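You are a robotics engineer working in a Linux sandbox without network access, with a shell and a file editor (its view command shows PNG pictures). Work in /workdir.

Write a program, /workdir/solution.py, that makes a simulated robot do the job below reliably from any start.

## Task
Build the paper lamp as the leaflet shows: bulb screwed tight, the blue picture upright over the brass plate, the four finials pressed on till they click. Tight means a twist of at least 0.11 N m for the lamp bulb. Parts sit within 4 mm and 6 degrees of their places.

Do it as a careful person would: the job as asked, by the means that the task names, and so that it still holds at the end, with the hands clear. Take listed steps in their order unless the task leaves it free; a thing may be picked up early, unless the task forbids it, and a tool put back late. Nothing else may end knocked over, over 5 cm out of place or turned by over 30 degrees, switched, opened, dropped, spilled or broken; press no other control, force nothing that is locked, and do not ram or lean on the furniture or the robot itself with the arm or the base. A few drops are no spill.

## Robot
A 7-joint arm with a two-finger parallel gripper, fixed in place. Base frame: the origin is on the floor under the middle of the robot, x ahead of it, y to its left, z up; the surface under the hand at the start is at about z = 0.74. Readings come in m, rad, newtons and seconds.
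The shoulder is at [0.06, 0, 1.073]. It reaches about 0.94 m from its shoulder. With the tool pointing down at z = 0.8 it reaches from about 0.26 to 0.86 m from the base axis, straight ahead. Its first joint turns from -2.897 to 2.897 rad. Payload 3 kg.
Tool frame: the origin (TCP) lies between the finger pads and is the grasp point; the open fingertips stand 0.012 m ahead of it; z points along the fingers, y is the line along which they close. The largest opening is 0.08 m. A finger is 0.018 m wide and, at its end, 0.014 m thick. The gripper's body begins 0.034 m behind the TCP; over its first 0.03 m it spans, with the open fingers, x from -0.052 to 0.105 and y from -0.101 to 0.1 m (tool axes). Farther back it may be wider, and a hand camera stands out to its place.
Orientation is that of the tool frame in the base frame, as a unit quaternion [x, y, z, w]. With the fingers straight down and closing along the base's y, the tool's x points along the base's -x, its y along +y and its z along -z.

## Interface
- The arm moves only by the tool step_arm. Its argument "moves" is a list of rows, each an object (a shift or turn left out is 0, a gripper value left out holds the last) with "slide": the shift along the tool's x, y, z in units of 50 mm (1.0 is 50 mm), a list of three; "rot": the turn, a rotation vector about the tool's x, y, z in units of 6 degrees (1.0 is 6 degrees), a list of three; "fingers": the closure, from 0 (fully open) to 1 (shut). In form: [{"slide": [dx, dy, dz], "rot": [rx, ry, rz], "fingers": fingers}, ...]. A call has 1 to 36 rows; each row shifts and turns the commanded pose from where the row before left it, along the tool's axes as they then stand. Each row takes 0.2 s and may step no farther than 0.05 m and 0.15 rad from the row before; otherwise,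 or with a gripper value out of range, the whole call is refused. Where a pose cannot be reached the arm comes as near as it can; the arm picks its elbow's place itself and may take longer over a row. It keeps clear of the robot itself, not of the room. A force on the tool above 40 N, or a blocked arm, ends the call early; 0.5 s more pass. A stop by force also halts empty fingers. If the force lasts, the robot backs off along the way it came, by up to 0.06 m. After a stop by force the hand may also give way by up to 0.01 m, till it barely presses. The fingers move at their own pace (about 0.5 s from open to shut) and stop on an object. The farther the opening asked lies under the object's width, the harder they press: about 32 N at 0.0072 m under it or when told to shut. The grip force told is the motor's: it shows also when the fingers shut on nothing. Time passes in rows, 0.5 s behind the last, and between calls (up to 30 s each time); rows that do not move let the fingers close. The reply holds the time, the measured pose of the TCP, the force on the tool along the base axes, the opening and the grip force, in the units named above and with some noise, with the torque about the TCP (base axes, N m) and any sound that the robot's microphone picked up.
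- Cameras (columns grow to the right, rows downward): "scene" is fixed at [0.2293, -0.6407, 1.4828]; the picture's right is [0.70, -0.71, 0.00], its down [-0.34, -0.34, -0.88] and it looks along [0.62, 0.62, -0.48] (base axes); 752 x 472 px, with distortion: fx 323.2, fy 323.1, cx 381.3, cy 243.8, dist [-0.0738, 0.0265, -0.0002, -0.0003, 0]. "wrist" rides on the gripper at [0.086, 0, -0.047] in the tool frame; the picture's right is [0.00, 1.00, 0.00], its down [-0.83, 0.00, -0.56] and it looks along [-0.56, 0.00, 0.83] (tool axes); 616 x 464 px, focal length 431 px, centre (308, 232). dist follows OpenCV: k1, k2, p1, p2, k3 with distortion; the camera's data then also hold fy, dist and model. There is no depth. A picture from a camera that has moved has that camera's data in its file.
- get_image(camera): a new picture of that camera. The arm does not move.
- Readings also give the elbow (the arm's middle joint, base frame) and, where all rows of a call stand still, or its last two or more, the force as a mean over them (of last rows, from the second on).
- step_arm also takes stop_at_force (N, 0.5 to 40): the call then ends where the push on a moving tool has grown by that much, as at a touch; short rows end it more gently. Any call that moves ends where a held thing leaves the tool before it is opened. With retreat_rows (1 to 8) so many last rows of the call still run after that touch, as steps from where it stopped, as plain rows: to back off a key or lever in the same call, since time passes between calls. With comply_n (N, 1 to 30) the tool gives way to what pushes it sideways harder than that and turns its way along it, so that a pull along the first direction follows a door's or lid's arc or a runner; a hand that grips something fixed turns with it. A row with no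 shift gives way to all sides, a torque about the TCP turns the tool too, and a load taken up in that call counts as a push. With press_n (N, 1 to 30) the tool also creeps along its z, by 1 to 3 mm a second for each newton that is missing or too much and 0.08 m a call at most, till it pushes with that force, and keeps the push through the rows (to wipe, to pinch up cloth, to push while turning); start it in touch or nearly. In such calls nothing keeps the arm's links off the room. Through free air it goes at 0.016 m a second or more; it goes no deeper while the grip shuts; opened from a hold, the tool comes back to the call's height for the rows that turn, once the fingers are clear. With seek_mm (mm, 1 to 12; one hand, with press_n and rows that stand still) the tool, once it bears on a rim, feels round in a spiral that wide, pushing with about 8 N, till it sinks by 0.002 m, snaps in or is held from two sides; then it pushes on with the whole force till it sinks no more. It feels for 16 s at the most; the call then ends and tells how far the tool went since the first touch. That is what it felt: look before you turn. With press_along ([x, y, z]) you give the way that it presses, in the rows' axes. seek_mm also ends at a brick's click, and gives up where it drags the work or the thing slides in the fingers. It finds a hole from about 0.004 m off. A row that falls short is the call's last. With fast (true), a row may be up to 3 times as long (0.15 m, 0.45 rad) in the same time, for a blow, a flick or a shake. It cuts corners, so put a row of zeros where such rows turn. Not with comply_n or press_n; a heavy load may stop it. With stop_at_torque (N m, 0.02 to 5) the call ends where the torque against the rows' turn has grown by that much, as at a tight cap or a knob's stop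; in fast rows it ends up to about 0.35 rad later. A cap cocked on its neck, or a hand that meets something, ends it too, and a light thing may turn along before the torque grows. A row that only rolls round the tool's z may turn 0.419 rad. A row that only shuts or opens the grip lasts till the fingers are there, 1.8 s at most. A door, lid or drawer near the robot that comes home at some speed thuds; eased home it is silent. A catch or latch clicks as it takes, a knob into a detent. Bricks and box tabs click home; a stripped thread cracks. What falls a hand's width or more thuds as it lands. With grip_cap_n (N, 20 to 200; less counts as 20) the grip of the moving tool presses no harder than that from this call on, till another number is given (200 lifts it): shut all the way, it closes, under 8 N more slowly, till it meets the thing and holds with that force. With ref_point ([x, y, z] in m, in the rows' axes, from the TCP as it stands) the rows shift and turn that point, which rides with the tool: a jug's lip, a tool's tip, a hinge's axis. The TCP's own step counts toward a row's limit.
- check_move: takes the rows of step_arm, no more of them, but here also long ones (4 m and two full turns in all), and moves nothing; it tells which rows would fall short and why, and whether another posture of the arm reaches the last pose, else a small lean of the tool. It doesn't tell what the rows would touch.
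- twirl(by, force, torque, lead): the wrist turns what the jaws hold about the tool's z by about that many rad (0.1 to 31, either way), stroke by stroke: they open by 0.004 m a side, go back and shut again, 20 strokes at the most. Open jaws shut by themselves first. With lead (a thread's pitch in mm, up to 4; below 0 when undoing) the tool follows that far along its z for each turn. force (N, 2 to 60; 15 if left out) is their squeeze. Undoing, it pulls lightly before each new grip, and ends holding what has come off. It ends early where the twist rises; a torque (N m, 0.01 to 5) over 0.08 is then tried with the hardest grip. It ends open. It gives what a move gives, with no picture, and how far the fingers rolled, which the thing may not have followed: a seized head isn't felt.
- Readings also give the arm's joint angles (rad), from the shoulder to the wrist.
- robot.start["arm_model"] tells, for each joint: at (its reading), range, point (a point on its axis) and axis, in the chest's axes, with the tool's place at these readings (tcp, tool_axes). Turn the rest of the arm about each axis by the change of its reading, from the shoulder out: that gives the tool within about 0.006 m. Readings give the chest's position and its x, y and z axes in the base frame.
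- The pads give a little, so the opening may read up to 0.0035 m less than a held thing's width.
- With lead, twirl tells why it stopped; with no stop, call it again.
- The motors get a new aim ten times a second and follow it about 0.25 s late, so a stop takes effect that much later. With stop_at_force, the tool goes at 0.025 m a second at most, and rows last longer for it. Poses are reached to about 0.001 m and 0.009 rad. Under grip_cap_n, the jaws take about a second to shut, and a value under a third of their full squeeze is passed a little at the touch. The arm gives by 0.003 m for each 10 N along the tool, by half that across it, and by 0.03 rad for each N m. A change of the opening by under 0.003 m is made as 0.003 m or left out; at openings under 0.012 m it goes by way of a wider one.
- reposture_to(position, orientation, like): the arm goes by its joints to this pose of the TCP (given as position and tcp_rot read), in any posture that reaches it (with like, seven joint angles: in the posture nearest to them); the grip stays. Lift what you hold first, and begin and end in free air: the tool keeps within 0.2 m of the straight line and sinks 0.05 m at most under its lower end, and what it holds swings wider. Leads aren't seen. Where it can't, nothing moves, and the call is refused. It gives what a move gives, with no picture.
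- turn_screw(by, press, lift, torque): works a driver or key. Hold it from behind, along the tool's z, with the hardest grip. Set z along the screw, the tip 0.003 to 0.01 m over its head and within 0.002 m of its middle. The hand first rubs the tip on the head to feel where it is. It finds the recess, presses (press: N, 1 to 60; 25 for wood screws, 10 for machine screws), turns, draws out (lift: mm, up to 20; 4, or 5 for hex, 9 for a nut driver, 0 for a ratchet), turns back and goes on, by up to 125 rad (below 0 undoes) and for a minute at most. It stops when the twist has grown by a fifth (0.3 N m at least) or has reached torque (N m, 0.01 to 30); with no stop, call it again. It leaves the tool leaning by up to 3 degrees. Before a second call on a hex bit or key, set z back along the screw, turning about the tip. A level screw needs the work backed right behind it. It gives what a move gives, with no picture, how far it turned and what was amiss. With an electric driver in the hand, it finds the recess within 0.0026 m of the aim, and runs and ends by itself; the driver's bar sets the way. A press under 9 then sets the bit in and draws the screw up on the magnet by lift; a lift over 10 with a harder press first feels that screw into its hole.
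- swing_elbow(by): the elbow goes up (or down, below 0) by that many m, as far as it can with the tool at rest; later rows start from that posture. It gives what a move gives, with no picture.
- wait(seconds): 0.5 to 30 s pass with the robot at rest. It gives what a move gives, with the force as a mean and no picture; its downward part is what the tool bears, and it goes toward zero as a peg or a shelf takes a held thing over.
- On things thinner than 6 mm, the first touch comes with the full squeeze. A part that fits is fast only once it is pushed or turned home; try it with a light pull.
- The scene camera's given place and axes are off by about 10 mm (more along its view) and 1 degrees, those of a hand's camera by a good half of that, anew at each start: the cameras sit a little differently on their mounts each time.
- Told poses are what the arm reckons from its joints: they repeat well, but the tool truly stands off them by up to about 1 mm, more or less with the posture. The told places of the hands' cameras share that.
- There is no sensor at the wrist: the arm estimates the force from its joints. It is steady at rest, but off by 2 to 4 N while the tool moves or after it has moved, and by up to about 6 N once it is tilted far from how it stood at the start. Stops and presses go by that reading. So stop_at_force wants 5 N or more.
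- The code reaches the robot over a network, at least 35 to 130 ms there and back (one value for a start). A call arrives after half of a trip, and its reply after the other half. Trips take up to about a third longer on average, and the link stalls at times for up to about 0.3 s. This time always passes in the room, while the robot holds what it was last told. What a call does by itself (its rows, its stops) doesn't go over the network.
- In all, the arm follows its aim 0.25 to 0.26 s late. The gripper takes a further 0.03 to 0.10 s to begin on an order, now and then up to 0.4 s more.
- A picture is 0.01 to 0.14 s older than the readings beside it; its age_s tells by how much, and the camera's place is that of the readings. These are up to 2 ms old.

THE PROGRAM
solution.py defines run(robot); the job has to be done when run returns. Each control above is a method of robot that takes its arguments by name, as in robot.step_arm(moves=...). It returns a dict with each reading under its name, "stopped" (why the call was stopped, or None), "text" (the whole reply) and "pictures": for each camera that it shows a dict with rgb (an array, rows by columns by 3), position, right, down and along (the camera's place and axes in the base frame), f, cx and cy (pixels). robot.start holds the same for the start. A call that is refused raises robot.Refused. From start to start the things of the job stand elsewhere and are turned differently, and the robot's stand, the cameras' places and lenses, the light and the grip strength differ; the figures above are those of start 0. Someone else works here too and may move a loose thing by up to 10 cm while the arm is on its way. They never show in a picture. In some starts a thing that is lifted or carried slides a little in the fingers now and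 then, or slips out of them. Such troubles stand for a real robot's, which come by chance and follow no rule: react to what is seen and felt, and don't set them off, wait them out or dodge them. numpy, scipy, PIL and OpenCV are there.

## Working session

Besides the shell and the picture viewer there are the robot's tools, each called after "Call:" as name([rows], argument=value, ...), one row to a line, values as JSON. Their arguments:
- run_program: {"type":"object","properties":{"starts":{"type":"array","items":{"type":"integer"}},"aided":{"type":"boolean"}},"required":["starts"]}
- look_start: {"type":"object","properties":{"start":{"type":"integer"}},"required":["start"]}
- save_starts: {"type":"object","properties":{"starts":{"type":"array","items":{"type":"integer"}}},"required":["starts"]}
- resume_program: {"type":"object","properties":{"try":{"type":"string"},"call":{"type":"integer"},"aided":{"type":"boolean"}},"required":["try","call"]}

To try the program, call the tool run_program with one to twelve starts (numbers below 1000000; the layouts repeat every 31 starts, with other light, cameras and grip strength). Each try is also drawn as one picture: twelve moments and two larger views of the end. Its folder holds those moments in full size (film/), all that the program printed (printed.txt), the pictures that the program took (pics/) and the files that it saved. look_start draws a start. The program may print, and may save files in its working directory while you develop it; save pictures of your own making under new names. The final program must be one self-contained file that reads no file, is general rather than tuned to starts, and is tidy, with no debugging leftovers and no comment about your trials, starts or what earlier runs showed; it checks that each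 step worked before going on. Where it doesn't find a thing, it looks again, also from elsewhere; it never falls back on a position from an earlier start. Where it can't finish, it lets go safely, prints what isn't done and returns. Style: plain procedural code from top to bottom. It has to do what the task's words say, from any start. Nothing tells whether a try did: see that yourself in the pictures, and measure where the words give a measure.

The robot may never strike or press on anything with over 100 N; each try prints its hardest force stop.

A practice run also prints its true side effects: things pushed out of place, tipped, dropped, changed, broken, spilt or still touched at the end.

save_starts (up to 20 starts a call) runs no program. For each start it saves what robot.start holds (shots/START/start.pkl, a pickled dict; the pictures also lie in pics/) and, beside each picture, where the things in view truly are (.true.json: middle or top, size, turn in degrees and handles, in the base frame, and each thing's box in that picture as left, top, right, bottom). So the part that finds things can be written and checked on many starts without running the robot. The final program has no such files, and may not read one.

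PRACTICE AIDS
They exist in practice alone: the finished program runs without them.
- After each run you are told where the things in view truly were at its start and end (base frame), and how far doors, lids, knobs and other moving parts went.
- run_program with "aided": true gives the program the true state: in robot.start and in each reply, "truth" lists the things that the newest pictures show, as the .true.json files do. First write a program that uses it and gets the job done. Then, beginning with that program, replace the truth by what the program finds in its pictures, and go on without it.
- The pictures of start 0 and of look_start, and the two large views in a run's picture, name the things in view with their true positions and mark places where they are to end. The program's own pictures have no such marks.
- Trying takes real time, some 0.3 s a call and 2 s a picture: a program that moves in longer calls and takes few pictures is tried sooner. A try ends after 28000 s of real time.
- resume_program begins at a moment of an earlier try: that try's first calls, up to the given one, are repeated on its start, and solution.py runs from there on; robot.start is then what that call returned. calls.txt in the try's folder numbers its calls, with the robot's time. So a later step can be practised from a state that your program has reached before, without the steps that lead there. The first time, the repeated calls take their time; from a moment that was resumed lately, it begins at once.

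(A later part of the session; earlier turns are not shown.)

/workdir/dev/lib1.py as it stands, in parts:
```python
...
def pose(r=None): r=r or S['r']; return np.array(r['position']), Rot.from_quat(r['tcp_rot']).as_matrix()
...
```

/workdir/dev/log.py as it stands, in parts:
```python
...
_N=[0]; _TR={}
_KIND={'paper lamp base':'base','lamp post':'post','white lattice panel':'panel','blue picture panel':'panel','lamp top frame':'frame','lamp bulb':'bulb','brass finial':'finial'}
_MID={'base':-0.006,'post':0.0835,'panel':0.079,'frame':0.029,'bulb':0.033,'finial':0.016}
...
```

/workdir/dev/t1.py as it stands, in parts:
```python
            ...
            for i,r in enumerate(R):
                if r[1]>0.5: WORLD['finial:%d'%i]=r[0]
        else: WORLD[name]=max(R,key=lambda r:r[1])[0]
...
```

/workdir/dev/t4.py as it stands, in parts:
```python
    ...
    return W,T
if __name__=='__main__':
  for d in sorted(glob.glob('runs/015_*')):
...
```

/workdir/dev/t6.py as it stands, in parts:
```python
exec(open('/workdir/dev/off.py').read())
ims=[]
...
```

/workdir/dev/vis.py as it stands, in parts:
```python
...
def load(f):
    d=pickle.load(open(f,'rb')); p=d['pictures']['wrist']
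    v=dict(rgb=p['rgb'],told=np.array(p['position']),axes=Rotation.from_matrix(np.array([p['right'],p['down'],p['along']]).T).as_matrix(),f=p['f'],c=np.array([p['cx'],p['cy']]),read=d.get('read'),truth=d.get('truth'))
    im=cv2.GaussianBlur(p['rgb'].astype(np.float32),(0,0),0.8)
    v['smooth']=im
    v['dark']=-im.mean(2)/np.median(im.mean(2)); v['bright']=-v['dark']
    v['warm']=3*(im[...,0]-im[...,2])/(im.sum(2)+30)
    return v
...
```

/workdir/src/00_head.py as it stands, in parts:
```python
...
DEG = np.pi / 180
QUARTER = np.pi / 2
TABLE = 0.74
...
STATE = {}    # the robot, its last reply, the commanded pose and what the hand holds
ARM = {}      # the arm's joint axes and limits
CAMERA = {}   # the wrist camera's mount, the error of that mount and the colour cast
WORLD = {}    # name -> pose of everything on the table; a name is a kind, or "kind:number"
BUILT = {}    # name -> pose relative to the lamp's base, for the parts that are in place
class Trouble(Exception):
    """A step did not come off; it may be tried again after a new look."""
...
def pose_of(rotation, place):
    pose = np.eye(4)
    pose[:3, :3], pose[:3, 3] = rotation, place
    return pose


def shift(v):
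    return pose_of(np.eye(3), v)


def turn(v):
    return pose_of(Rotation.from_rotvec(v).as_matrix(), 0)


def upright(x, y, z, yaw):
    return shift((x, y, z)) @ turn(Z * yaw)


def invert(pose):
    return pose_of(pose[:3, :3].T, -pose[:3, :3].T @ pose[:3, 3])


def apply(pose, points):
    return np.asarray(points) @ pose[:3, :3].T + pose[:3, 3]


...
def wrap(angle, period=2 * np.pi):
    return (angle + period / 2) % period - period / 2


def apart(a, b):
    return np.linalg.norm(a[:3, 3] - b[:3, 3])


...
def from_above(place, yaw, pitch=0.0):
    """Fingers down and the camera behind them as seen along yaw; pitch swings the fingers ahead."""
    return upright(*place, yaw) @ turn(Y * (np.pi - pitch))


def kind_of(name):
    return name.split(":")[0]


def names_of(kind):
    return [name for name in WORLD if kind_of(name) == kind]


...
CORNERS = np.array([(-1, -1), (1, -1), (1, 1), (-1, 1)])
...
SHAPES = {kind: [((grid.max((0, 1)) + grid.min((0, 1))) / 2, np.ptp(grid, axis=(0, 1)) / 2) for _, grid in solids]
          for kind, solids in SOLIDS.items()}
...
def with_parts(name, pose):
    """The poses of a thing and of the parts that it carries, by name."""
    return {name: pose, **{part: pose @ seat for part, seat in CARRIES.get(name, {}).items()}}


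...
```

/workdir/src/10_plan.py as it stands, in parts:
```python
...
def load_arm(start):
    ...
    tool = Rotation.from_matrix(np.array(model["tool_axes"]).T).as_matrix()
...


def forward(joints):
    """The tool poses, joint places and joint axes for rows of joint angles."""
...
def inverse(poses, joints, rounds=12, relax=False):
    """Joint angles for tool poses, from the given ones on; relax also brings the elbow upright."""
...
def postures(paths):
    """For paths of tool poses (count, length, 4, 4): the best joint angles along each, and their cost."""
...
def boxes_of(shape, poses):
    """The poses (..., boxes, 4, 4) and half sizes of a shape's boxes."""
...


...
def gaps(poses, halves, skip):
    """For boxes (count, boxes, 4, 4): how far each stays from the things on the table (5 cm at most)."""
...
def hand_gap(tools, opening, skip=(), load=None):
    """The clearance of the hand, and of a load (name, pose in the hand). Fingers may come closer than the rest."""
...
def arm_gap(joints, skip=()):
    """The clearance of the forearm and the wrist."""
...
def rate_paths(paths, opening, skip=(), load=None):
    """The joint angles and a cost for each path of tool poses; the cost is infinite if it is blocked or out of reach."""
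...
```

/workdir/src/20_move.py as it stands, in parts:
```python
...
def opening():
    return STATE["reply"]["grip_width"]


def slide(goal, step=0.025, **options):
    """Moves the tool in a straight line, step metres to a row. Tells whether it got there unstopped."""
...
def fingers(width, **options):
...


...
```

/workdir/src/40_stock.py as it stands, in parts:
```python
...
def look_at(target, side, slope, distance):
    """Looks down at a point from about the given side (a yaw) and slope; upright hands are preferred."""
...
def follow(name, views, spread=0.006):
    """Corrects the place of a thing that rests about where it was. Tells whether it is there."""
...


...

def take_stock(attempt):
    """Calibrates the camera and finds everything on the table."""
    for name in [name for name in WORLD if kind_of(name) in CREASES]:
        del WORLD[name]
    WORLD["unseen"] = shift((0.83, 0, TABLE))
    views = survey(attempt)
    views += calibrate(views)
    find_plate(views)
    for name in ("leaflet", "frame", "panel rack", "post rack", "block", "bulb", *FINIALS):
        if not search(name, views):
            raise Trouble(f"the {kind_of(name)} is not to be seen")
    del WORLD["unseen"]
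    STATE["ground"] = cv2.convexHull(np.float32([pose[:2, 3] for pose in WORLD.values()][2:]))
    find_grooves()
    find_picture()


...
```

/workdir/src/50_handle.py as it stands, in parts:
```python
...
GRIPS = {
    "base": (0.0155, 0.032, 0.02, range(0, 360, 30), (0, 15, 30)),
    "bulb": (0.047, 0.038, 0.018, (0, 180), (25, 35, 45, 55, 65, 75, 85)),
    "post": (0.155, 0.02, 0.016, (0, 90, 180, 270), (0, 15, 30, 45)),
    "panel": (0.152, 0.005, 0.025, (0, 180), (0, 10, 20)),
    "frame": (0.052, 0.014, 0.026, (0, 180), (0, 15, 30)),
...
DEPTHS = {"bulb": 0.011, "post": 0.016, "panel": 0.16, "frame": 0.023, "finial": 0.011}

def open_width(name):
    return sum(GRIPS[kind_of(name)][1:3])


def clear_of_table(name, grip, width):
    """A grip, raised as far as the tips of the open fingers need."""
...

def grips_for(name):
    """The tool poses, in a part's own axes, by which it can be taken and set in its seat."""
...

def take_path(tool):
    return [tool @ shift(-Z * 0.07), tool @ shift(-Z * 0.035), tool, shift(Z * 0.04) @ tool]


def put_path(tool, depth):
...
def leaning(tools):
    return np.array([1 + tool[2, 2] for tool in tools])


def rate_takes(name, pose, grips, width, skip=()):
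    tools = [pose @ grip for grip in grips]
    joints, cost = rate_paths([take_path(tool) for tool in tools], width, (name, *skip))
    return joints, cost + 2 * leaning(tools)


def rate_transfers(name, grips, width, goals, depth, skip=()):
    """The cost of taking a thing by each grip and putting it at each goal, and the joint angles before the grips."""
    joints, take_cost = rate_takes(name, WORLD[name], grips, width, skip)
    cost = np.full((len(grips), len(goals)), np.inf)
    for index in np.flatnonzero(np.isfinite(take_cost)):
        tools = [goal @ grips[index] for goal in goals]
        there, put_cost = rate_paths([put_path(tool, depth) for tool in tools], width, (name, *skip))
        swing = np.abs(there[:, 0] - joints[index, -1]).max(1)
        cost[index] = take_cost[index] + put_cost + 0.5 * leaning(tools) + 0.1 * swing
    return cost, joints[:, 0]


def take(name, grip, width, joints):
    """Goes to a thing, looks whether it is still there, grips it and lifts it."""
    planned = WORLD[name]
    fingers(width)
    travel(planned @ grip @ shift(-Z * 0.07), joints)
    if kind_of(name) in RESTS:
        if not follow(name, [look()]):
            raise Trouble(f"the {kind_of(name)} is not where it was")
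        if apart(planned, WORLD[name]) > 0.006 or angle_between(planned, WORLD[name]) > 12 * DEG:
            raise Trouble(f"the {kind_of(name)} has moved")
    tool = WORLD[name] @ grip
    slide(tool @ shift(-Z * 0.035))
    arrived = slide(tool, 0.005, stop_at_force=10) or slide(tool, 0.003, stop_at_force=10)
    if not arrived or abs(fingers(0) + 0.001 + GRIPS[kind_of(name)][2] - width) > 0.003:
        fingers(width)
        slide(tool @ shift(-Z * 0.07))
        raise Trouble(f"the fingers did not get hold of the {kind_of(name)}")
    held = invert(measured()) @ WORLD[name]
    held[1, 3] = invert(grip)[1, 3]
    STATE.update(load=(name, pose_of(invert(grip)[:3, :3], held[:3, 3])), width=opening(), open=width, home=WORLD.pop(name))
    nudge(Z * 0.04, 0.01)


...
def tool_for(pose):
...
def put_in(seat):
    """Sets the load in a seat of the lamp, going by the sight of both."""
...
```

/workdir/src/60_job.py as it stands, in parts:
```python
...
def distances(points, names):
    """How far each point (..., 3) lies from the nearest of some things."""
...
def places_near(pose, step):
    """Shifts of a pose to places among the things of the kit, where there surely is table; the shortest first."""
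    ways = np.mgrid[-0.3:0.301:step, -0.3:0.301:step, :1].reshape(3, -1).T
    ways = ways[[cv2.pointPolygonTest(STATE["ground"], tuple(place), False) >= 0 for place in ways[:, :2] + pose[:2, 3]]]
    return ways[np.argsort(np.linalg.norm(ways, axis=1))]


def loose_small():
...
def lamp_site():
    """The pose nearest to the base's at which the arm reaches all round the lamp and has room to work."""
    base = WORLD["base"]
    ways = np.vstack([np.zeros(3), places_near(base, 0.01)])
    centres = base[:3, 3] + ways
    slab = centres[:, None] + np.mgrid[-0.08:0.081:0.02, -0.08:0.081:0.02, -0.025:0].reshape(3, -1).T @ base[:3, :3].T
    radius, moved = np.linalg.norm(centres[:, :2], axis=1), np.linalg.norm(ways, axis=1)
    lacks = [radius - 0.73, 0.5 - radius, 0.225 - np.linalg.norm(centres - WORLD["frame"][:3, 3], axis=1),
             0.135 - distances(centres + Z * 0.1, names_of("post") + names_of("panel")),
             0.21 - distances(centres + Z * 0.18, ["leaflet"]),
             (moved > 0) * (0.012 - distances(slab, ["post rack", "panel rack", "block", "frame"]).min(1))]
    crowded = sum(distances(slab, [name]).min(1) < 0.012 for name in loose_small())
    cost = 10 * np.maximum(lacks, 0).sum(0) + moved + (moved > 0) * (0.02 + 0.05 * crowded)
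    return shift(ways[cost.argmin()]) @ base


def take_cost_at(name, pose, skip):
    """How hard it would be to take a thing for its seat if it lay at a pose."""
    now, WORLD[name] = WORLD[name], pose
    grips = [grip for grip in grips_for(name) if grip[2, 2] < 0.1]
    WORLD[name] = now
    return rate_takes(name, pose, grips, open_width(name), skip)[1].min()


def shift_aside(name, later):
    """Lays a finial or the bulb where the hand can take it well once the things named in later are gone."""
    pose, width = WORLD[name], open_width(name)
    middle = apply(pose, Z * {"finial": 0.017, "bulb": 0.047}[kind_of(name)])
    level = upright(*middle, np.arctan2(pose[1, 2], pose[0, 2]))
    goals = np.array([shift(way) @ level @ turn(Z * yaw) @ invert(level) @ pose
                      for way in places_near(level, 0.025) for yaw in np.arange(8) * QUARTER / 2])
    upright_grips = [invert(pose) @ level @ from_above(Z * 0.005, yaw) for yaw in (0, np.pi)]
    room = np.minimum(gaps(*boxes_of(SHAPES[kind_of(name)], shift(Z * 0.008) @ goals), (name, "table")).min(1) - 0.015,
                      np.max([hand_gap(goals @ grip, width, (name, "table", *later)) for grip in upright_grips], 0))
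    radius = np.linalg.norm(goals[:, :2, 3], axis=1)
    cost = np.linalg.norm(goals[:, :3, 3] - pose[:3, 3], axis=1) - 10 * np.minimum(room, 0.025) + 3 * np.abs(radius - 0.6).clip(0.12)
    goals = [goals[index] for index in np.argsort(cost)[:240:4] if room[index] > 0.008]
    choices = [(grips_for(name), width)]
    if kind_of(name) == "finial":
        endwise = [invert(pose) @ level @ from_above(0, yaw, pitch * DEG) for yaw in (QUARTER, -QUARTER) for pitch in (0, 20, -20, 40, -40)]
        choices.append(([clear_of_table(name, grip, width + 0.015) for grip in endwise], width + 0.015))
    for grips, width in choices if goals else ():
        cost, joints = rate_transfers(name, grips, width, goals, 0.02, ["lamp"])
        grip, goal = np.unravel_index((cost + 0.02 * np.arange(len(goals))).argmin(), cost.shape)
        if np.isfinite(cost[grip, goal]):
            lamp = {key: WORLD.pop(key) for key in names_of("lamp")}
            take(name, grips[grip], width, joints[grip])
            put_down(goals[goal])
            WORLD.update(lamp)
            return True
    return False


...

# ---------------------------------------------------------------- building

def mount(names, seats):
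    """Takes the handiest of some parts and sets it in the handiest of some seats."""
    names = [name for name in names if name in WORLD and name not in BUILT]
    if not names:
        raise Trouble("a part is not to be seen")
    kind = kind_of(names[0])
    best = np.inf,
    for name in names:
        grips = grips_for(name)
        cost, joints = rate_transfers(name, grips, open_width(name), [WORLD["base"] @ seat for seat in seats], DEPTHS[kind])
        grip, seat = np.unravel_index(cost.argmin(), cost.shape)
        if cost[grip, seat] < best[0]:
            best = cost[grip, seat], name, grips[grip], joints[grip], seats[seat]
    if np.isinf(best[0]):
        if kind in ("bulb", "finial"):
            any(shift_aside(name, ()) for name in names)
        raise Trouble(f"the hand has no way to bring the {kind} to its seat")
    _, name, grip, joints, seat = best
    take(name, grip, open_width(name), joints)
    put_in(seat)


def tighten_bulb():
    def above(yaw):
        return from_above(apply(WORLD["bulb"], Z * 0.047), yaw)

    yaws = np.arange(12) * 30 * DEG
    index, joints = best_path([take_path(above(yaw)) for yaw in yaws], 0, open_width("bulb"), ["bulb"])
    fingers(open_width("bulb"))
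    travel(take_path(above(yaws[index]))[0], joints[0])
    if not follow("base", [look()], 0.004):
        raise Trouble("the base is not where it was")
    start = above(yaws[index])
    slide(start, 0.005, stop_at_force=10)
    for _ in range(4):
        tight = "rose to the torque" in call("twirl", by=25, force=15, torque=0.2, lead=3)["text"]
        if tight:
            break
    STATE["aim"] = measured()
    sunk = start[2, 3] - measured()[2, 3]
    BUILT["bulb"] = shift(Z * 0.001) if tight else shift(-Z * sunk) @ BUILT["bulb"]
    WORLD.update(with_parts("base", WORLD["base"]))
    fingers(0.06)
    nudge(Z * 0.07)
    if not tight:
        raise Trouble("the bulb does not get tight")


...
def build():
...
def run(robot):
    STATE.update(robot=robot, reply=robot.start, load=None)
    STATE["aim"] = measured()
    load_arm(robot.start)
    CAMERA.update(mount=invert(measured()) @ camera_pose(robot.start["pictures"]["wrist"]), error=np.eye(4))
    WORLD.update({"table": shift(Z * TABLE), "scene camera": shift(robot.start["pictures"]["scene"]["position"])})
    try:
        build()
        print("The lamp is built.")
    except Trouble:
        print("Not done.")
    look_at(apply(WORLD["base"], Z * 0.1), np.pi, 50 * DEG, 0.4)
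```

```bash
cd /workdir && sed -i 's/from_above(0, yaw, pitch/from_above(0 * Z, yaw, pitch/' src/50_handle.py src/60_job.py && wc -l src/*.py && cat runs/016_start155/log.txt | grep -v '#' | cut -c1-200 && cat > dev/dry.py <<'E'
# kinematic dry run of the planner on the 31 layouts
exec(open('/workdir/dev/off.py').read())
import json,os,builtins
np.set_printoptions(precision=3)
class Rb:
    class Refused(Exception): pass
    def __init__(s,st): s.q=np.array(st['joint angles']); s.w=0.08; s.obj=0; s.P=forward(s.q[None])[0][0]; s.bad=0
    def r(s,text=''): return {'position':s.P[:3,3],'tcp_rot':Rotation.from_matrix(s.P[:3,:3]).as_quat(),'grip_width':s.w,'joint angles':s.q,'stopped':None,'text':text,'clock':0}
    def wait(s,**k): return s.r()
    def twirl(s,**k): return s.r('rose to the torque')
    def reposture_to(s,position,orientation,like): s.q=np.array(like); s.P=pose_of(Rotation.from_quat(orientation).as_matrix(),position); return s.r()
    def step_arm(s,moves,**k):
        for m in moves:
            s.P=s.P@shift(np.array(m.get('slide',(0,0,0)))*0.05)@turn(np.array(m.get('rot',(0,0,0)))*6*DEG)
            if 'fingers' in m: s.w=max(0.08*(1-m['fingers']),s.obj if m['fingers']==1 else 0)
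        q,e=inverse(s.P[None],s.q[None],15); s.q=q[0]
        if e[0]>0.002: OUT.append('IK!')
        return s.r('snap')
OUT=[]
def print(*a): OUT.append(' '.join(map(str,a)))
look=lambda:{}; follow=lambda *a:True; check_load=lambda v:None; look_again=lambda a:None
def lower(goal,depth): slide(tool_for(goal)); return 0
_take=take
def take(n,g,w,j):
    STATE['robot'].obj=w-GRIPS[kind_of(n)][2]-0.001; OUT.append('%s%s/%.0f'%(n[0]+n[1]+n[-1],'E' if w>open_width(n)+0.001 else '',np.arccos(min(1,-(WORLD[n]@g)[2,2]))/DEG)); _take(n,g,w,j)
_pd=put_down
def put_down(g): OUT.append('->%.0fmm'%(apart(g,STATE['home'])*1000)); _pd(g)
LEAF=json.load(open('/workdir/dev/leaf.json')) if os.path.exists('/workdir/dev/leaf.json') else {}
def layout(s):
    T={}
    for c in('scene','wrist'):
        for t in json.load(open(f'/workdir/shots/{s}/pics/000_{c}.true.json'))['things']: T[tuple(t['centre'])]=t
    T=list(T.values()); W={}; k=0
    for t in T:
        c=t['centre']; n=t['name']; a=t['yaw']*DEG
        if n=='paper lamp base': W['base']=upright(c[0],c[1],0.773,a)
        if n=='lamp top frame': W['frame']=upright(c[0],c[1],0.74,a)
        if n=='lamp post' and abs(a)<0.1: x,y=c[0],c[1]-0.365
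        if n=='brass finial': W['finial:%d'%k]=upright(*c,a)@turn(Y*QUARTER)@shift(-Z*0.016); k+=1
        if n=='lamp bulb': W['bulb']=upright(c[0],c[1],0.7555,LEAF.get('b%d'%s,(s*97)%360)*DEG)@turn(Y*75*DEG)@shift(-Z*0.033)
    W.update(with_parts('post rack',upright(x,y+0.29,0.764,0))); W.update(with_parts('panel rack',upright(x-0.06,y-0.27,0.768,-QUARTER))); W['block']=upright(x-0.22,y-0.15,0.764,0)
    far=max(p[0,3]+(0.1 if n=='base' else 0.03) for n,p in W.items() if abs(p[1,3]-y)<0.25)
    l=LEAF.get(str(s),(max(x+0.12,far+0.01),y,-90)); W['leaflet']=upright(l[0],l[1],0.74,l[2]*DEG)@turn(-X*27*DEG)
    return W
def dry(s,rng=None):
    st=pickle.load(open(f'/workdir/shots/{s}/start.pkl','rb')); load_arm(st); WORLD.clear(); BUILT.clear(); STATE.clear(); OUT.clear()
    rb=Rb(st); STATE.update(robot=rb,reply=rb.r(),load=None,aim=rb.P,picture='panel:0'); CAMERA.update(mount=MOUNT,error=np.eye(4))
    WORLD.update({"table": shift(Z * TABLE), "scene camera": shift(st["pictures"]["scene"]["position"])})
    f=f'/workdir/dev/stock/{s}.pk'
    if os.path.exists(f): d=pickle.load(open(f,'rb')); WORLD.update(d['WORLD']); STATE['picture']=d['picture']
    else: WORLD.update(layout(s))
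    if rng is not None: rng(s)
    STATE["ground"] = cv2.convexHull(np.float32([pose[:2, 3] for pose in WORLD.values()][2:]))
    global take_stock; take_stock=lambda *a:None; t=time.time()
    try: build(); ok='ok'
    except Trouble: ok='FAILED'
    builtins.print(s,ok,'%.0fs'%(time.time()-t),' '.join(o for o in OUT if not(o[:2] in('po','pa','fr') and o.endswith('/0')))[:420],flush=True)
if __name__=='__main__':
    for s in map(int,sys.argv[1:]): dry(s)
E
export OMP_NUM_THREADS=1; (python3 dev/dry.py $(seq 0 2 30) > /tmp/d0.txt 2>&1 &  python3 dev/dry.py $(seq 1 2 30) > /tmp/d1.txt 2>&1; wait); cat /tmp/d0.txt /tmp/d1.txt
```

```text
  150 src/00_head.py
  132 src/10_plan.py
  111 src/20_move.py
  251 src/30_see.py
  166 src/40_stock.py
  173 src/50_handle.py
  211 src/60_job.py
 1194 total
  51.8 match base [-1.8   1.95 -1.8  -1.8 ] True
  51.8 search leaflet True [(0.81, 4301)] [784.47  30.86 742.64]
  51.8 search frame True [(0.89, 2589), (0.81, 2359)] [549.81 402.46 739.9 ]
  51.8 search panel rack True [(0.78, 2711), (0.21, 899), (0.1, 436)] [ 640.03 -269.41  768.08]
  51.8 search post rack True [(0.93, 5564)] [700.11 291.26 764.21]
  51.8 search block True [(0.87, 1386)] [ 480.01 -149.5   764.14]
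  51.8 search bulb True [(0.79, 623), (0.65, 169), (0.64, 158)] [ 515.9  -258.7   746.95]
  51.8 search finial:0 True [(0.91, 843), (0.56, 512)] [695.94 111.49 748.9 ]
  51.8 search finial:1 True [(0.88, 610), (0.53, 369)] [472.14 -76.88 748.6 ]
  51.8 search finial:2 True [(0.84, 454), (0.57, 304)] [440.73 207.59 748.87]
  51.8 search finial:3 True [(0.93, 831), (0.55, 493)] [579.42 139.25 748.87]
  83.2 match post:0 [ 6.74 -2.39 -2.43   nan] True
  83.2 match post:1 [-2.59 -2.46  2.81   nan] True
  83.2 match post:2 [ 3.92  4.11 -2.     nan] True
  83.2 match post:3 [-2.68  4.21  6.41   nan] True
  88.5 SITE [605.29 -11.75 772.99] from [605.29 -11.75 772.99]
0 FAILED 9s fi2E/0 ->119mm fi3/0 ->312mm bub/10 ->25mm Trouble: the hand has no way to bring the bulb to its seat. bub/10 ->0mm Trouble: the hand has no way to bring the bulb to its seat. bub/10 ->0mm Trouble: the hand has no way to bring the bulb to its seat. bub/10 ->0mm Trouble: the hand has no way to bring the bulb to its seat. bub/10 ->0mm Trouble: the hand has no way to bring the bulb to its seat.
2 FAILED 26s fi0E/0 ->285mm fi3/0 ->0mm bub/10 po0/15 po3/15 pa3/10 pa1/10 pa2/10 pa0/10 fi1/15 fi0/15 fi3/15 Trouble: no free route. ->0mm fi3/15 Trouble: no free route. ->0mm fi3/15 Trouble: no free route. ->0mm fi3/15 Trouble: no free route. ->0mm fi3/15 Trouble: no free route.
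4 FAILED 40s fi2E/0 ->210mm bub/30 po0/30 po1/15 po2/30 po3/30 pa3/10 pa2/10 pa1/10 pa0/10 fi1/0 Trouble: no free route. fi1/0 Trouble: no free route. fi1/0 Trouble: no free route. fi1/0 Trouble: no free route. fi1/0 Trouble: no free route.
6 FAILED 3s fi0/0 ->46mm Trouble: the hand has no way to bring the bulb to its seat. Trouble: the hand has no way to bring the bulb to its seat. Trouble: the hand has no way to bring the bulb to its seat. Trouble: the hand has no way to bring the bulb to its seat. Trouble: the hand has no way to bring the bulb to its seat.
8 FAILED 23s fi3E/20 ->69mm bub/30 po0/30 po3/15 pa3/10 pa2/10 pa1/10 pa0/10 fi1/45 fi0/0 fi3/0 Trouble: the hand has no way to bring the finial to its seat. Trouble: the hand has no way to bring the finial to its seat. Trouble: the hand has no way to bring the finial to its seat. Trouble: the hand has no way to bring the finial to its seat. Trouble: the hand has no way to bring the finial to its seat.
10 ok 23s bub/40 po3/15 pa3/10 pa2/10 pa1/10 pa0/10 fi1/0 fi2/15 fi0/0 fi3E/0 ->108mm Trouble: the hand has no way to bring the finial to its seat. fi3/0
12 FAILED 22s fi0E/0 ->118mm bub/0 po0/15 pa3/10 pa2/10 pa1/10 pa0/10 fi0/30 fi3/15 fi2/15 Trouble: no free route. fi2/15 Trouble: no free route. fi2/15 Trouble: no free route. fi2/15 Trouble: no free route. fi2/15 Trouble: no free route.
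14 FAILED 27s fi2E/20 ->139mm fi3/0 ->103mm bub/0 po1/15 po2/30 po3/30 pa3/10 pa2/10 pa1/10 pa0/10 fi0/15 ->94mm Trouble: the hand has no way to bring the finial to its seat. fi0/15 ->0mm Trouble: the hand has no way to bring the finial to its seat. fi0/15 ->0mm Trouble: the hand has no way to bring the finial to its seat. fi0/15 ->0mm Trouble: the hand has no way to bring the finial to its seat. fi0/15 ->0mm Trouble: the hand has
16 FAILED 41s fi0E/20 ->0mm fi2/0 ->188mm fi3/0 ->29mm bub/0 po0/30 po3/15 pa3/10 pa2/10 pa1/10 pa0/10 fi1/15 ->37mm Trouble: the hand has no way to bring the finial to its seat. fi1/15 Trouble: the hand has no way to bring the finial to its seat. Trouble: the hand has no way to bring the finial to its seat. Trouble: the hand has no way to bring the finial to its seat. Trouble: the hand has no way to bring the finial to its seat. 
18 FAILED 28s fi3E/20 ->100mm bub/10 po0/30 po2/15 po3/15 pa3/10 pa2/10 pa1/10 pa0/10 fi0/0 ->112mm Trouble: the hand has no way to bring the finial to its seat. fi0/0 ->0mm Trouble: the hand has no way to bring the finial to its seat. fi0/0 ->0mm Trouble: the hand has no way to bring the finial to its seat. fi0/0 ->0mm Trouble: the hand has no way to bring the finial to its seat. fi0/0 ->0mm Trouble: the hand has no way to bring 
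20 FAILED 26s fi1/0 ->103mm bae/0 ->32mm bub/0 po2/15 po3/30 pa3/10 pa2/10 pa1/10 pa0/10 fi0/0 ->0mm Trouble: the hand has no way to bring the finial to its seat. fi0/0 ->0mm Trouble: the hand has no way to bring the finial to its seat. fi0/0 ->0mm Trouble: the hand has no way to bring the finial to its seat. fi0/0 ->0mm Trouble: the hand has no way to bring the finial to its seat. fi0/0 ->0mm Trouble: the hand has no way to bring
22 FAILED 10s fi0/0 ->100mm bae/0 ->40mm Trouble: the hand has no way to bring the bulb to its seat. Trouble: the hand has no way to bring the bulb to its seat. Trouble: the hand has no way to bring the bulb to its seat. Trouble: the hand has no way to bring the bulb to its seat. Trouble: the hand has no way to bring the bulb to its seat.
24 ok 29s fi0/0 ->206mm fi2/15 ->245mm bae/0 ->10mm bub/10 po2/15 po3/15 pa3/10 pa2/10 pa1/10 pa0/10 fi1/45 fi2/15 fi3/15 fi0/0
26 FAILED 28s bae/0 ->32mm bub/0 po3/15 pa2/10 pa1/10 pa3/10 pa0/10 fi0/15 ->33mm Trouble: the hand has no way to bring the finial to its seat. fi0/0 ->0mm Trouble: the hand has no way to bring the finial to its seat. fi0/0 ->0mm Trouble: the hand has no way to bring the finial to its seat. fi0/0 ->0mm Trouble: the hand has no way to bring the finial to its seat. fi0/0 ->0mm Trouble: the hand has no way to bring the finial to its 
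28 FAILED 37s fi0/0 ->11mm fi1/0 ->18mm fi2/0 ->25mm bub/10 po0/30 po3/15 pa3/10 pa1/10 pa2/10 pa0/10 fi2/45 Trouble: the hand has no way to bring the finial to its seat. Trouble: the hand has no way to bring the finial to its seat. Trouble: the hand has no way to bring the finial to its seat. Trouble: the hand has no way to bring the finial to its seat. Trouble: the hand has no way to bring the finial to its seat.
30 ok 19s fi0/0 ->146mm fi2/0 ->81mm bub/30 po2/15 po3/30 pa3/10 pa2/10 pa1/10 pa0/10 fi2/30 fi3/0 fi0/15 fi1/0
1 FAILED 37s fi2/0 ->18mm fi3/0 ->30mm bae/0 ->10mm bub/30 po1/15 po2/30 po3/30 pa2/10 pa3/10 pa1/10 pa0/10 fi0/0 ->26mm Trouble: the hand has no way to bring the finial to its seat. fi0/0 ->0mm Trouble: the hand has no way to bring the finial to its seat. fi0/0 ->0mm Trouble: the hand has no way to bring the finial to its seat. fi0/0 ->0mm Trouble: the hand has no way to bring the finial to its seat. fi0/0 ->0mm Trouble: the han
3 FAILED 38s fi0/0 ->140mm fi1/0 ->136mm bae/0 ->58mm bub/10 po0/15 po1/15 po2/30 po3/30 pa2/10 pa3/10 pa1/10 pa0/10 fi0/0 ->0mm Trouble: the hand has no way to bring the finial to its seat. fi0/0 ->0mm Trouble: the hand has no way to bring the finial to its seat. fi0/0 ->0mm Trouble: the hand has no way to bring the finial to its seat. fi0/0 ->0mm Trouble: the hand has no way to bring the finial to its seat. fi0/0 ->0mm Trouble:
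5 FAILED 27s fi1E/40 ->0mm bub/30 po0/15 po2/15 po3/15 pa3/10 pa2/10 pa1/10 pa0/10 fi0/0 ->47mm Trouble: the hand has no way to bring the finial to its seat. fi0/0 ->25mm Trouble: the hand has no way to bring the finial to its seat. fi0/0 ->0mm Trouble: the hand has no way to bring the finial to its seat. fi0/0 ->0mm Trouble: the hand has no way to bring the finial to its seat. fi0/0 ->0mm Trouble: the hand has no way to bring th
7 ok 26s fi0/0 ->58mm fi2/0 ->58mm fi3E/0 ->158mm bae/0 ->30mm fi2/0 ->181mm bub/0 po2/15 po3/15 pa2/10 pa3/10 pa1/10 pa0/10 fi1/15 fi0/15 fi2/0 fi3/30
9 FAILED 26s fi0/0 ->77mm fi1/0 ->123mm fi2/0 ->152mm bub/10 po2/15 po3/15 pa3/10 pa1/10 pa2/10 pa0/10 fi2/0 Trouble: no free route. ->0mm fi2/0 Trouble: no free route. ->0mm fi2/0 Trouble: no free route. ->0mm fi2/0 Trouble: no free route. ->0mm fi2/0 Trouble: no free route.
11 FAILED 14s fi0/0 ->56mm bae/0 ->36mm bub/0 ->0mm Trouble: the hand has no way to bring the bulb to its seat. bub/0 ->0mm Trouble: the hand has no way to bring the bulb to its seat. bub/0 ->0mm Trouble: the hand has no way to bring the bulb to its seat. bub/0 ->0mm Trouble: the hand has no way to bring the bulb to its seat. bub/0 ->0mm Trouble: the hand has no way to bring the bulb to its seat.
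13 FAILED 39s fi2E/20 ->35mm bub/20 po0/15 po3/15 pa2/10 pa1/10 pa3/10 pa0/10 fi1/0 ->0mm Trouble: the hand has no way to bring the finial to its seat. fi1/0 ->0mm Trouble: the hand has no way to bring the finial to its seat. fi1/0 ->0mm Trouble: the hand has no way to bring the finial to its seat. fi1/0 ->0mm Trouble: the hand has no way to bring the finial to its seat. fi1/0 ->0mm Trouble: the hand has no way to bring the finial
15 FAILED 23s fi2/0 ->133mm bub/0 ->56mm Trouble: the hand has no way to bring the bulb to its seat. bub/10 ->305mm Trouble: the hand has no way to bring the bulb to its seat. bub/0 po2/15 po3/15 pa3/10 pa2/10 pa1/10 pa0/10 fi2/30 fi3/15 Trouble: no free route. fi3/15 Trouble: no free route. fi3/15 Trouble: no free route. fi3/15 Trouble: no free route. fi3/15 Trouble: no free route.
17 FAILED 9s fi1E/20 ->229mm fi3/0 ->165mm bae/0 ->67mm Trouble: the hand has no way to bring the bulb to its seat. Trouble: the hand has no way to bring the bulb to its seat. Trouble: the hand has no way to bring the bulb to its seat. Trouble: the hand has no way to bring the bulb to its seat. Trouble: the hand has no way to bring the bulb to its seat.
19 FAILED 33s fi3/0 ->48mm bae/0 ->36mm bub/0 ->38mm Trouble: the hand has no way to bring the bulb to its seat. bub/0 po3/15 pa3/10 pa2/10 pa1/10 pa0/10 fi0/0 ->0mm Trouble: the hand has no way to bring the finial to its seat. fi0/0 ->0mm Trouble: the hand has no way to bring the finial to its seat. fi0/0 ->0mm Trouble: the hand has no way to bring the finial to its seat. fi0/0 ->0mm Trouble: the hand has no way to bring the fini
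21 FAILED 9s fi0E/20 ->168mm fi1E/0 ->118mm bae/0 ->102mm Trouble: the hand has no way to bring the bulb to its seat. Trouble: the hand has no way to bring the bulb to its seat. Trouble: the hand has no way to bring the bulb to its seat. Trouble: the hand has no way to bring the bulb to its seat. Trouble: the hand has no way to bring the bulb to its seat.
23 FAILED 23s bae/0 ->22mm bub/0 po0/15 po1/15 po2/30 po3/30 pa2/10 pa1/10 pa3/10 pa0/10 fi1/45 fi2/15 fi3/0 Trouble: no free route. fi3/0 Trouble: no free route. fi3/0 Trouble: no free route. fi3/0 Trouble: no free route. fi3/0 Trouble: no free route.
25 FAILED 26s fi3/0 ->79mm bub/10 po3/15 pa3/10 pa2/10 pa1/10 pa0/10 fi0/15 fi2/45 fi1/15 Trouble: the hand has no way to bring the finial to its seat. Trouble: the hand has no way to bring the finial to its seat. Trouble: the hand has no way to bring the finial to its seat. Trouble: the hand has no way to bring the finial to its seat. Trouble: the hand has no way to bring the finial to its seat.
27 FAILED 34s fi1/0 ->202mm fi2/0 ->16mm fi3/0 ->50mm bae/15 ->112mm bub/0 po1/15 po2/30 po3/30 pa2/10 pa1/10 pa0/10 fi0/0 ->25mm Trouble: the hand has no way to bring the finial to its seat. fi0/0 ->13mm Trouble: the hand has no way to bring the finial to its seat. fi0/0 ->0mm Trouble: the hand has no way to bring the finial to its seat. fi0/0 ->0mm Trouble: the hand has no way to bring the finial to its seat. fi0/0 ->0mm Trouble
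29 FAILED 29s fi3/0 ->186mm bae/0 ->20mm bub/10 po3/15 pa3/10 pa2/10 pa1/10 pa0/10 fi3/30 fi1/15 fi2/15 Trouble: no free route. ->0mm fi2/15 Trouble: no free route. ->0mm fi2/15 Trouble: no free route. ->0mm fi2/15 Trouble: no free route. ->0mm fi2/15 Trouble: no free route.
```

```bash
cd /workdir && cat > dev/t7.py <<'E'
exec(open('/workdir/dev/off.py').read())
print(ARM['limits'].T)
rng=np.random.default_rng(0); low,high=ARM['limits'].T
WORLD['table']=shift(Z*TABLE+X*2.35)
for z,pitches in ((0.958,(90,75,60,45)),(0.83,(75,55,35)),(0.755,(30,45,60))):
 for pitch in pitches:
  print('z',z,'pitch',pitch,' yaw 0,30..180; per cell: cam below, cam above; # mine, + random only, . none')
  for r in (0.45,0.52,0.6,0.68,0.76,0.84):
    P=np.array([from_above((r,0,z),yaw*DEG+f*np.pi,pitch*DEG*(1-2*f)) for yaw in range(0,181,30) for f in (0,1)])
    q,c=postures(P[:,None]); mine=np.isfinite(c)&(arm_gap(q[:,0])>0.003)
    N=40; PP=np.repeat(P,N,0); q=rng.uniform(low,high,(len(PP),7))*[0.3,0.5,0.5,1,1,1,1]; q,e=inverse(PP,q,40)
    q[:,6]=-0.785+wrap(q[:,6]+0.785)
    ok=(e<0.001)&(np.minimum(q-low,high-q).min(1)>0.12)&(q[:,3]>0.72)&(np.abs(q[:,2])<1.2)&(arm_gap(q)>0.003); ok=ok.reshape(-1,N).any(1)
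    s=''.join('#' if m else '+' if o else '.' for m,o in zip(mine,ok)); print('   ',r,' '.join(s[i:i+2] for i in range(0,len(s),2)))
E
python3 dev/t7.py | awk '/^z/{printf "\n%s %s: ",$2,$4; next} NR>2{printf " |%s", $0}' | sed 's/   */ /g'; python3 dev/t7.py | head -2
```

```text
0.958 90: | 0.45 .. .. ## ## ## ## ## | 0.52 .. ## ## ## ## ## ## | 0.6 .. ## ## ## ## ## .. | 0.68 .. ## ## ## ## .. .. | 0.76 .. ## ## ## .. .. .. | 0.84 .. ## ## .. .. .. ..
0.958 75: | 0.45 .. .+ ## ## ## ## ## | 0.52 .. ## ## ## ## ## ## | 0.6 .. ## ## ## ## ## .. | 0.68 .. ## ## ## ## .. .. | 0.76 .. ## ## ## .. .. .. | 0.84 .. ## ## .. .. .. ..
0.958 60: | 0.45 .. ## ## ## ## ## ## | 0.52 .. ## ## ## ## ## ## | 0.6 .. ## ## ## ## ## ## | 0.68 ++ ## ## ## ## .. .. | 0.76 ++ ## ## ## .. .. .. | 0.84 ## ## ## .. .. .. ..
0.958 45: | 0.45 ++ ## ## ## ## ## ## | 0.52 ++ ## ## ## ## ## ## | 0.6 ## ## ## ## ## ## ## | 0.68 ## ## ## ## ## ## ## | 0.76 ## ## ## ## ## .. .. | 0.84 ## ## ## ## .. .. ..
0.83 75: | 0.45 .+ ## ## ## ## ## ## | 0.52 .. ## ## ## ## ## ## | 0.6 .. ## ## ## ## ## .. | 0.68 .. ## ## ## ## .. .. | 0.76 .. ## ## ## .. .. .. | 0.84 .. ## ## .. .. .. ..
0.83 55: | 0.45 .. ## ## ## ## ## ## | 0.52 .. ## ## ## ## ## ## | 0.6 .. ## ## ## ## ## ## | 0.68 .. ## ## ## ## .. .. | 0.76 ++ ## ## ## .. .. .. | 0.84 ## ## ## .. .. .. ..
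0.83 35: | 0.45 .. ## ## ## ## ## ## | 0.52 ++ ## ## ## ## ## ## | 0.6 ## ## ## ## ## ## ## | 0.68 ## ## ## ## ## ## ## | 0.76 ## ## ## ## ## .. .. | 0.84 ## ## ## ## .. .. ..
0.755 30: | 0.45 ++ ## ## ## ## ## ## | 0.52 ## ## ## ## ## ## ## | 0.6 ## ## ## ## ## ## ## | 0.68 ## ## ## ## ## ## ## | 0.76 ## ## ## ## ## .. .. | 0.84 ## #+ ## ## .. .. ..
0.755 45: | 0.45 .. ## ## ## ## ## ## | 0.52 .. ## ## ## ## ## ## | 0.6 ++ ## ## ## ## ## ## | 0.68 ++ ## ## ## ## ## ## | 0.76 ## ## ## ## .. .. .. | 0.84 ## ## ## .. .. .. ..
0.755 60: | 0.45 .. ## ## ## ## ## ## | 0.52 .. ## ## ## ## ## ## | 0.6 .. ## ## ## ## ## ## | 0.68 .. ## ## ## ## .. .. | 0.76 .. ## ## ## .. .. .. | 0.84 .. ## ## .. .. .. ..[[-2.8623 -1.7279 -2.8623  0.1047 -2.8623 -0.576  -3.6477]
 [ 2.8623  1.7279  2.8623  3.0369  2.8623  3.1241  2.0769]]
```

```bash
cd /workdir && python3 - <<'E'
s=open('src/50_handle.py').read()
s=s.replace("    return np.array([1 + tool[2, 2] for tool in tools])","    return np.arccos(np.clip([-tool[2, 2] for tool in tools], -1, 1))")
old=s[s.index("def rate_takes("):s.index("def take(name")]
new='''def rate_takes(tools, width, skip):
    joints, cost = rate_paths([take_path(tool) for tool in tools], width, skip)
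    return joints, cost + leaning(tools)


def rate_puts(tools, width, depth, skip):
    joints, cost = rate_paths([put_path(tool, depth) for tool in tools], width, skip)
    return joints, cost + 0.5 * leaning(tools)


def best_transfer(name, grips, width, goals, depth, penalties=0, skip=()):
    """The best way to bring a thing to one of some goals: its cost, the grip, the joints before it and the goal's index."""
    joints, take_cost = rate_takes([WORLD[name] @ grip for grip in grips], width, (name, *skip))
    cost = np.full((len(grips), len(goals)), np.inf)
    for index in np.flatnonzero(np.isfinite(take_cost)):
        there, put_cost = rate_puts([goal @ grips[index] for goal in goals], width, depth, (name, *skip))
        cost[index] = take_cost[index] + put_cost + 0.1 * np.abs(there[:, 0] - joints[index, -1]).max(1) + penalties
    index, goal = np.unravel_index(cost.argmin(), cost.shape)
    return cost[index, goal], grips[index], joints[index, 0], goal


'''
s=s.replace(old,new)
s=s.replace('''def take_path(tool):''','''def middle_of(name):
    """A level pose in the middle of a lying finial or of the bulb's globe, heading along its axis."""
    pose = WORLD[name]
    return upright(*apply(pose, Z * LYING[kind_of(name)][0]), np.arctan2(pose[1, 2], pose[0, 2]))


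def shifting_grips(name):
    """The ways to hold a lying finial or bulb if it only has to be moved: across it or end to end, each with its opening."""
    _, ahead, length = LYING[kind_of(name)]
    ways = ((0, (0, 25, -25, 180, 155, -155), open_width(name)), (ahead, (90, -90), min(length + GRIPS[kind_of(name)][2], 0.08)))
    return [([clear_of_table(name, invert(WORLD[name]) @ middle_of(name) @ from_above(X * along, yaw * DEG, pitch * DEG), width)
              for yaw in yaws for pitch in (0, 20, -20, 40, -40)], width) for along, yaws, width in ways]


def take_path(tool):''')
s=s.replace('''

def open_width(name):''','''# For things that lie: the height of their middle on the axis, how far from it the middle of their length is, and that length.
LYING = {"finial": (0.015, 0.002, 0.0335), "bulb": (0.047, -0.014, 0.065)}


def open_width(name):''')
s=s.replace("abs(fingers(0) + 0.001 + GRIPS[kind_of(name)][2] - width) > 0.003","abs(fingers(0) + 0.001 + GRIPS[kind_of(name)][2] - width) > 0.0035")
open('src/50_handle.py','w').write(s)

s=open('src/60_job.py').read()
old=s[s.index("def take_cost_at("):s.index("# ---------------------------------------------------------------- building")]
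new='''def shift_aside(name, wanted, gone=()):
    """Lays a finial or the bulb where the hand can take it by one of the wanted grips, once some things are gone.

    Tells whether there was a way to do so.
    """
    middle, width, skip = middle_of(name), open_width(name), (name, *gone)
    ways = places_near(middle, 0.03)
    goals = np.array([shift(way) @ middle @ turn(Z * yaw) for way in ways for yaw in np.arange(12) * 30 * DEG])
    goals = goals @ invert(middle) @ WORLD[name]
    goals = goals[gaps(*boxes_of(SHAPES[kind_of(name)], goals), (name, "table")).min(1) > 0.02]
    goals = goals[np.max([hand_gap(goals @ grip, width, (*skip, "table")) for grip in wanted], 0) > 0.015]
    if not len(goals):
        return False
    goals = goals[np.linspace(0, len(goals) - 1, min(len(goals), 100)).astype(int)]
    cost = np.min([rate_takes(goals @ grip, width, skip)[1] for grip in wanted], 0)
    cost += np.linalg.norm(goals[:, :3, 3] - middle[:3, 3], axis=1)
    order = np.argsort(cost)[:40]
    for grips, width in shifting_grips(name):
        best, grip, joints, index = best_transfer(name, grips, width, goals[order], 0.02, cost[order], ["lamp"])
        if np.isfinite(best):
            WORLD.pop("lamp", None)
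            take(name, grip, width, joints)
            put_down(goals[order[index]])
            return True
    return False


def clear_site(site):
    """Moves the small things that are where the base is to go, or that the hand could not get at beside the lamp."""
    gone = ["base", "frame", "bulb", *names_of("post"), *names_of("panel")]
    for name in loose_small():
        WORLD["lamp"] = site @ shift(-Z * 0.033)
        covered = apart(site, WORLD["base"]) > 0.004 and distances(middle_of(name)[:3, 3], ["lamp"]) < 0.035
        free = min(rate_takes([WORLD[name] @ grip for grip in grips], width, (name, *gone))[1].min()
                   for grips, width in shifting_grips(name))
        if covered or name != "bulb" and free > 1.8:
            shift_aside(name, sorted(grips_for(name), key=lambda grip: (WORLD[name] @ grip)[2, 2])[:6], gone * (name != "bulb"))
        WORLD.pop("lamp", None)


def make_room(attempt):
    site = lamp_site()
    clear_site(site)
    if apart(site, WORLD["base"]) > 0.004:
        cost, grip, joints, _ = best_transfer("base", grips_for("base"), open_width("base"), [site], 0.02)
        if np.isinf(cost):
            raise Trouble("the hand cannot get at the base")
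        take("base", grip, open_width("base"), joints)
        put_down(site)
        if not follow("base", look_at(site[:3, 3], np.pi, 75 * DEG, 0.38), 0.012):
            raise Trouble("the base is not where it was put")
        clear_site(WORLD["base"])


'''
s=s.replace(old,new)
old=s[s.index("def mount(names"):s.index("def tighten_bulb")]
new='''def lay_ready(names, goals):
    """Lays one of some finials, or the bulb, so that it can be taken by a grip that serves one of the goals."""
    for name in names:
        grips = grips_for(name)
        cost = [rate_puts([goal @ grip for goal in goals], open_width(name), DEPTHS[kind_of(name)], [name])[1].min() for grip in grips]
        wanted = [grip for grip, each in zip(grips, cost) if each < min(cost) + 0.6]
        if wanted and shift_aside(name, wanted):
            return


def mount(names, seats):
    """Takes the handiest of some parts and sets it in the handiest of some seats."""
    names = [name for name in names if name in WORLD and name not in BUILT]
    if not names:
        raise Trouble("a part is not to be seen")
    kind, goals = kind_of(names[0]), [WORLD["base"] @ seat for seat in seats]
    for last in (kind not in LYING, True):
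        plans = [best_transfer(name, grips_for(name), open_width(name), goals, DEPTHS[kind]) for name in names]
        (cost, grip, joints, index), name = min(zip(plans, names), key=lambda pair: pair[0][0])
        if np.isfinite(cost):
            take(name, grip, open_width(name), joints)
            return put_in(seats[index])
        if last:
            raise Trouble(f"the hand has no way to bring the {kind} to its seat")
        lay_ready(names, goals)


'''
s=s.replace(old,new)
s=s.replace("False) >= 0 for place","True) > 0.03 for place")
open('src/60_job.py','w').write(s)
s=open('src/40_stock.py').read()
s=s.replace('''    STATE["ground"] = cv2.convexHull(np.float32([pose[:2, 3] for pose in WORLD.values()][2:]))
''','''    STATE["ground"] = ground_covered()
''')
s=s.replace('''def take_stock(attempt):''','''def ground_covered():
    """The outline round all that stands on the table, inside which there surely is table."""
    corners = [apply(WORLD[name], np.c_[CORNERS * SHAPES[name][0][1][:2], np.zeros(4)])[:, :2]
               for name in ("leaflet", "frame", "panel rack", "post rack", "block", "base")]
    return cv2.convexHull(np.vstack(corners).astype(np.float32))


def take_stock(attempt):''')
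open('src/40_stock.py','w').write(s)
s=open('dev/dry.py').read()
s=s.replace("cv2.convexHull(np.float32([pose[:2, 3] for pose in WORLD.values()][2:]))","ground_covered()")
s=s.replace("def print(*a): OUT.append(' '.join(map(str,a)))","def print(*a):\n    OUT.append(' '.join(map(str,a)).replace('Trouble: the hand has no way to bring the','NOWAY'))\n    if sum('.' in o for o in OUT)>1: raise Trouble('x')")
s=s.replace("def put_down(g): OUT.append('->%.0fmm'%(apart(g,STATE['home'])*1000)); _pd(g)","def put_down(g): OUT.append('->%.0f'%(apart(g,STATE['home'])*1000)); _pd(g)")
s=s.replace("not(o[:2] in('po','pa','fr') and o.endswith('/0'))","not(o[:2] in('po','pa','fr') and int(o.split('/')[1])<16)")
open('dev/dry.py','w').write(s)
E
cat > dev/dryall.sh <<'E'
export OMP_NUM_THREADS=1 OPENBLAS_NUM_THREADS=1; cd /workdir
(python3 dev/dry.py $(seq 0 2 30) > /tmp/d0.txt 2>&1 &  python3 dev/dry.py $(seq 1 2 30) > /tmp/d1.txt 2>&1; wait); cat /tmp/d0.txt /tmp/d1.txt | sort -n
E
bash dev/dryall.sh
```

```text
0 FAILED 9s fi2/0 ->108 fi3/0 ->258 NOWAY bulb to its seat. NOWAY bulb to its seat.
1 FAILED 23s bae/0 ->10 bub/0 po3/30 NOWAY finial to its seat. NOWAY finial to its seat.
2 FAILED 16s fi0E/0 ->360 bub/0 fi1/15 fi0/0 fi3/15 Trouble: no free route. ->0 fi3/15 Trouble: no free route.
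3 FAILED 32s fi0/0 ->135 fi1/0 ->101 bae/0 ->58 bub/0 po2/30 po3/30 NOWAY finial to its seat. NOWAY finial to its seat.
4 FAILED 41s fi0/20 ->232 bub/30 po2/30 po3/30 NOWAY finial to its seat. NOWAY finial to its seat.
5 FAILED 30s bub/30 NOWAY finial to its seat. NOWAY finial to its seat.
6 FAILED 4s fi0/0 ->60 NOWAY bulb to its seat. NOWAY bulb to its seat.
7 ok 34s fi2/0 ->150 fi3E/0 ->206 bae/0 ->30 fi0/0 ->108 bub/0 fi2/0 fi1/15 fi3/0 fi0/0
8 FAILED 31s bub/30 fi1/45 fi0/0 fi3/20 ->49 fi3/0 NOWAY finial to its seat. NOWAY finial to its seat.
9 FAILED 36s fi1/0 ->155 bub/0 fi1/0 fi3/0 fi0E/40 ->92 fi0/0 fi2/20 ->173 Trouble: no free route. ->0 fi2/20 ->173 Trouble: no free route.
10 ok 24s bub/40 fi1/0 fi2/15 fi0/0 fi3E/0 ->67 fi3/0
11 FAILED 28s bae/0 ->36 bub/0 ->63 bub/0 fi3/15 fi1/0 fi0/15 Trouble: no free route. fi0/15 Trouble: no free route.
12 FAILED 31s fi0/0 ->162 fi2/0 ->242 bub/0 fi0/15 fi2/0 fi3/0 NOWAY finial to its seat. NOWAY finial to its seat.
13 FAILED 41s fi0/20 ->232 bub/20 NOWAY finial to its seat. NOWAY finial to its seat.
14 FAILED 24s fi2E/20 ->85 bub/0 po3/30 NOWAY finial to its seat. NOWAY finial to its seat.
15 FAILED 21s bub/0 ->404 bub/0 fi3/30 Trouble: no free route. ->0 fi3/30 Trouble: no free route.
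16 FAILED 39s fi2/0 ->243 fi3/0 ->217 bub/0 fi2/0 fi3/15 fi1/20 ->17 fi1/15 NOWAY finial to its seat. NOWAY finial to its seat.
17 FAILED 11s fi3/0 ->67 bae/0 ->67 NOWAY bulb to its seat. NOWAY bulb to its seat.
18 FAILED 48s fi1/20 ->210 fi3/20 ->203 bub/0 NOWAY finial to its seat. NOWAY finial to its seat.
19 FAILED 55s bae/0 ->36 bub/0 ->113 bub/0 NOWAY finial to its seat. NOWAY finial to its seat.
20 FAILED 31s fi1/0 ->117 bae/0 ->32 bub/0 NOWAY finial to its seat. NOWAY finial to its seat.
21 FAILED 14s fi0/20 ->194 fi1/0 ->120 bae/0 ->102 NOWAY bulb to its seat. NOWAY bulb to its seat.
22 ok 26s bae/0 ->40 bub/0 ->30 bub/0 po3/30 fi2/45 fi3/0 fi1/0 fi0/20 ->150 fi0/0
23 FAILED 20s bae/0 ->22 bub/0 po3/30 fi1/45 fi2/15 fi3/0 Trouble: no free route. fi3/0 Trouble: no free route.
24 FAILED 27s fi0/0 ->200 bae/0 ->10 bub/10 fi1/45 fi3/15 fi0/0 fi2/15 Trouble: no free route. ->0 fi2/15 Trouble: no free route.
25 ok 22s fi3/0 ->95 bub/0 fi3/0 fi0/0 fi2/45 fi1/15
26 FAILED 26s bae/0 ->32 bub/0 NOWAY finial to its seat. NOWAY finial to its seat.
27 FAILED 32s fi1/0 ->182 fi3/0 ->70 bae/0 ->112 bub/0 po3/30 NOWAY finial to its seat. NOWAY finial to its seat.
28 ok 30s fi1/0 ->170 fi3/20 ->229 bub/0 fi3/45 fi1/0 fi2/15 fi0/40 ->90 fi0/0
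29 FAILED 23s fi3/0 ->175 bae/0 ->20 bub/10 fi1/45 fi3/15 fi2/0 Trouble: no free route. fi2/0 Trouble: no free route.
30 ok 22s fi0/0 ->176 bub/10 fi3/0 fi0/0 fi1/0 fi2/45
```

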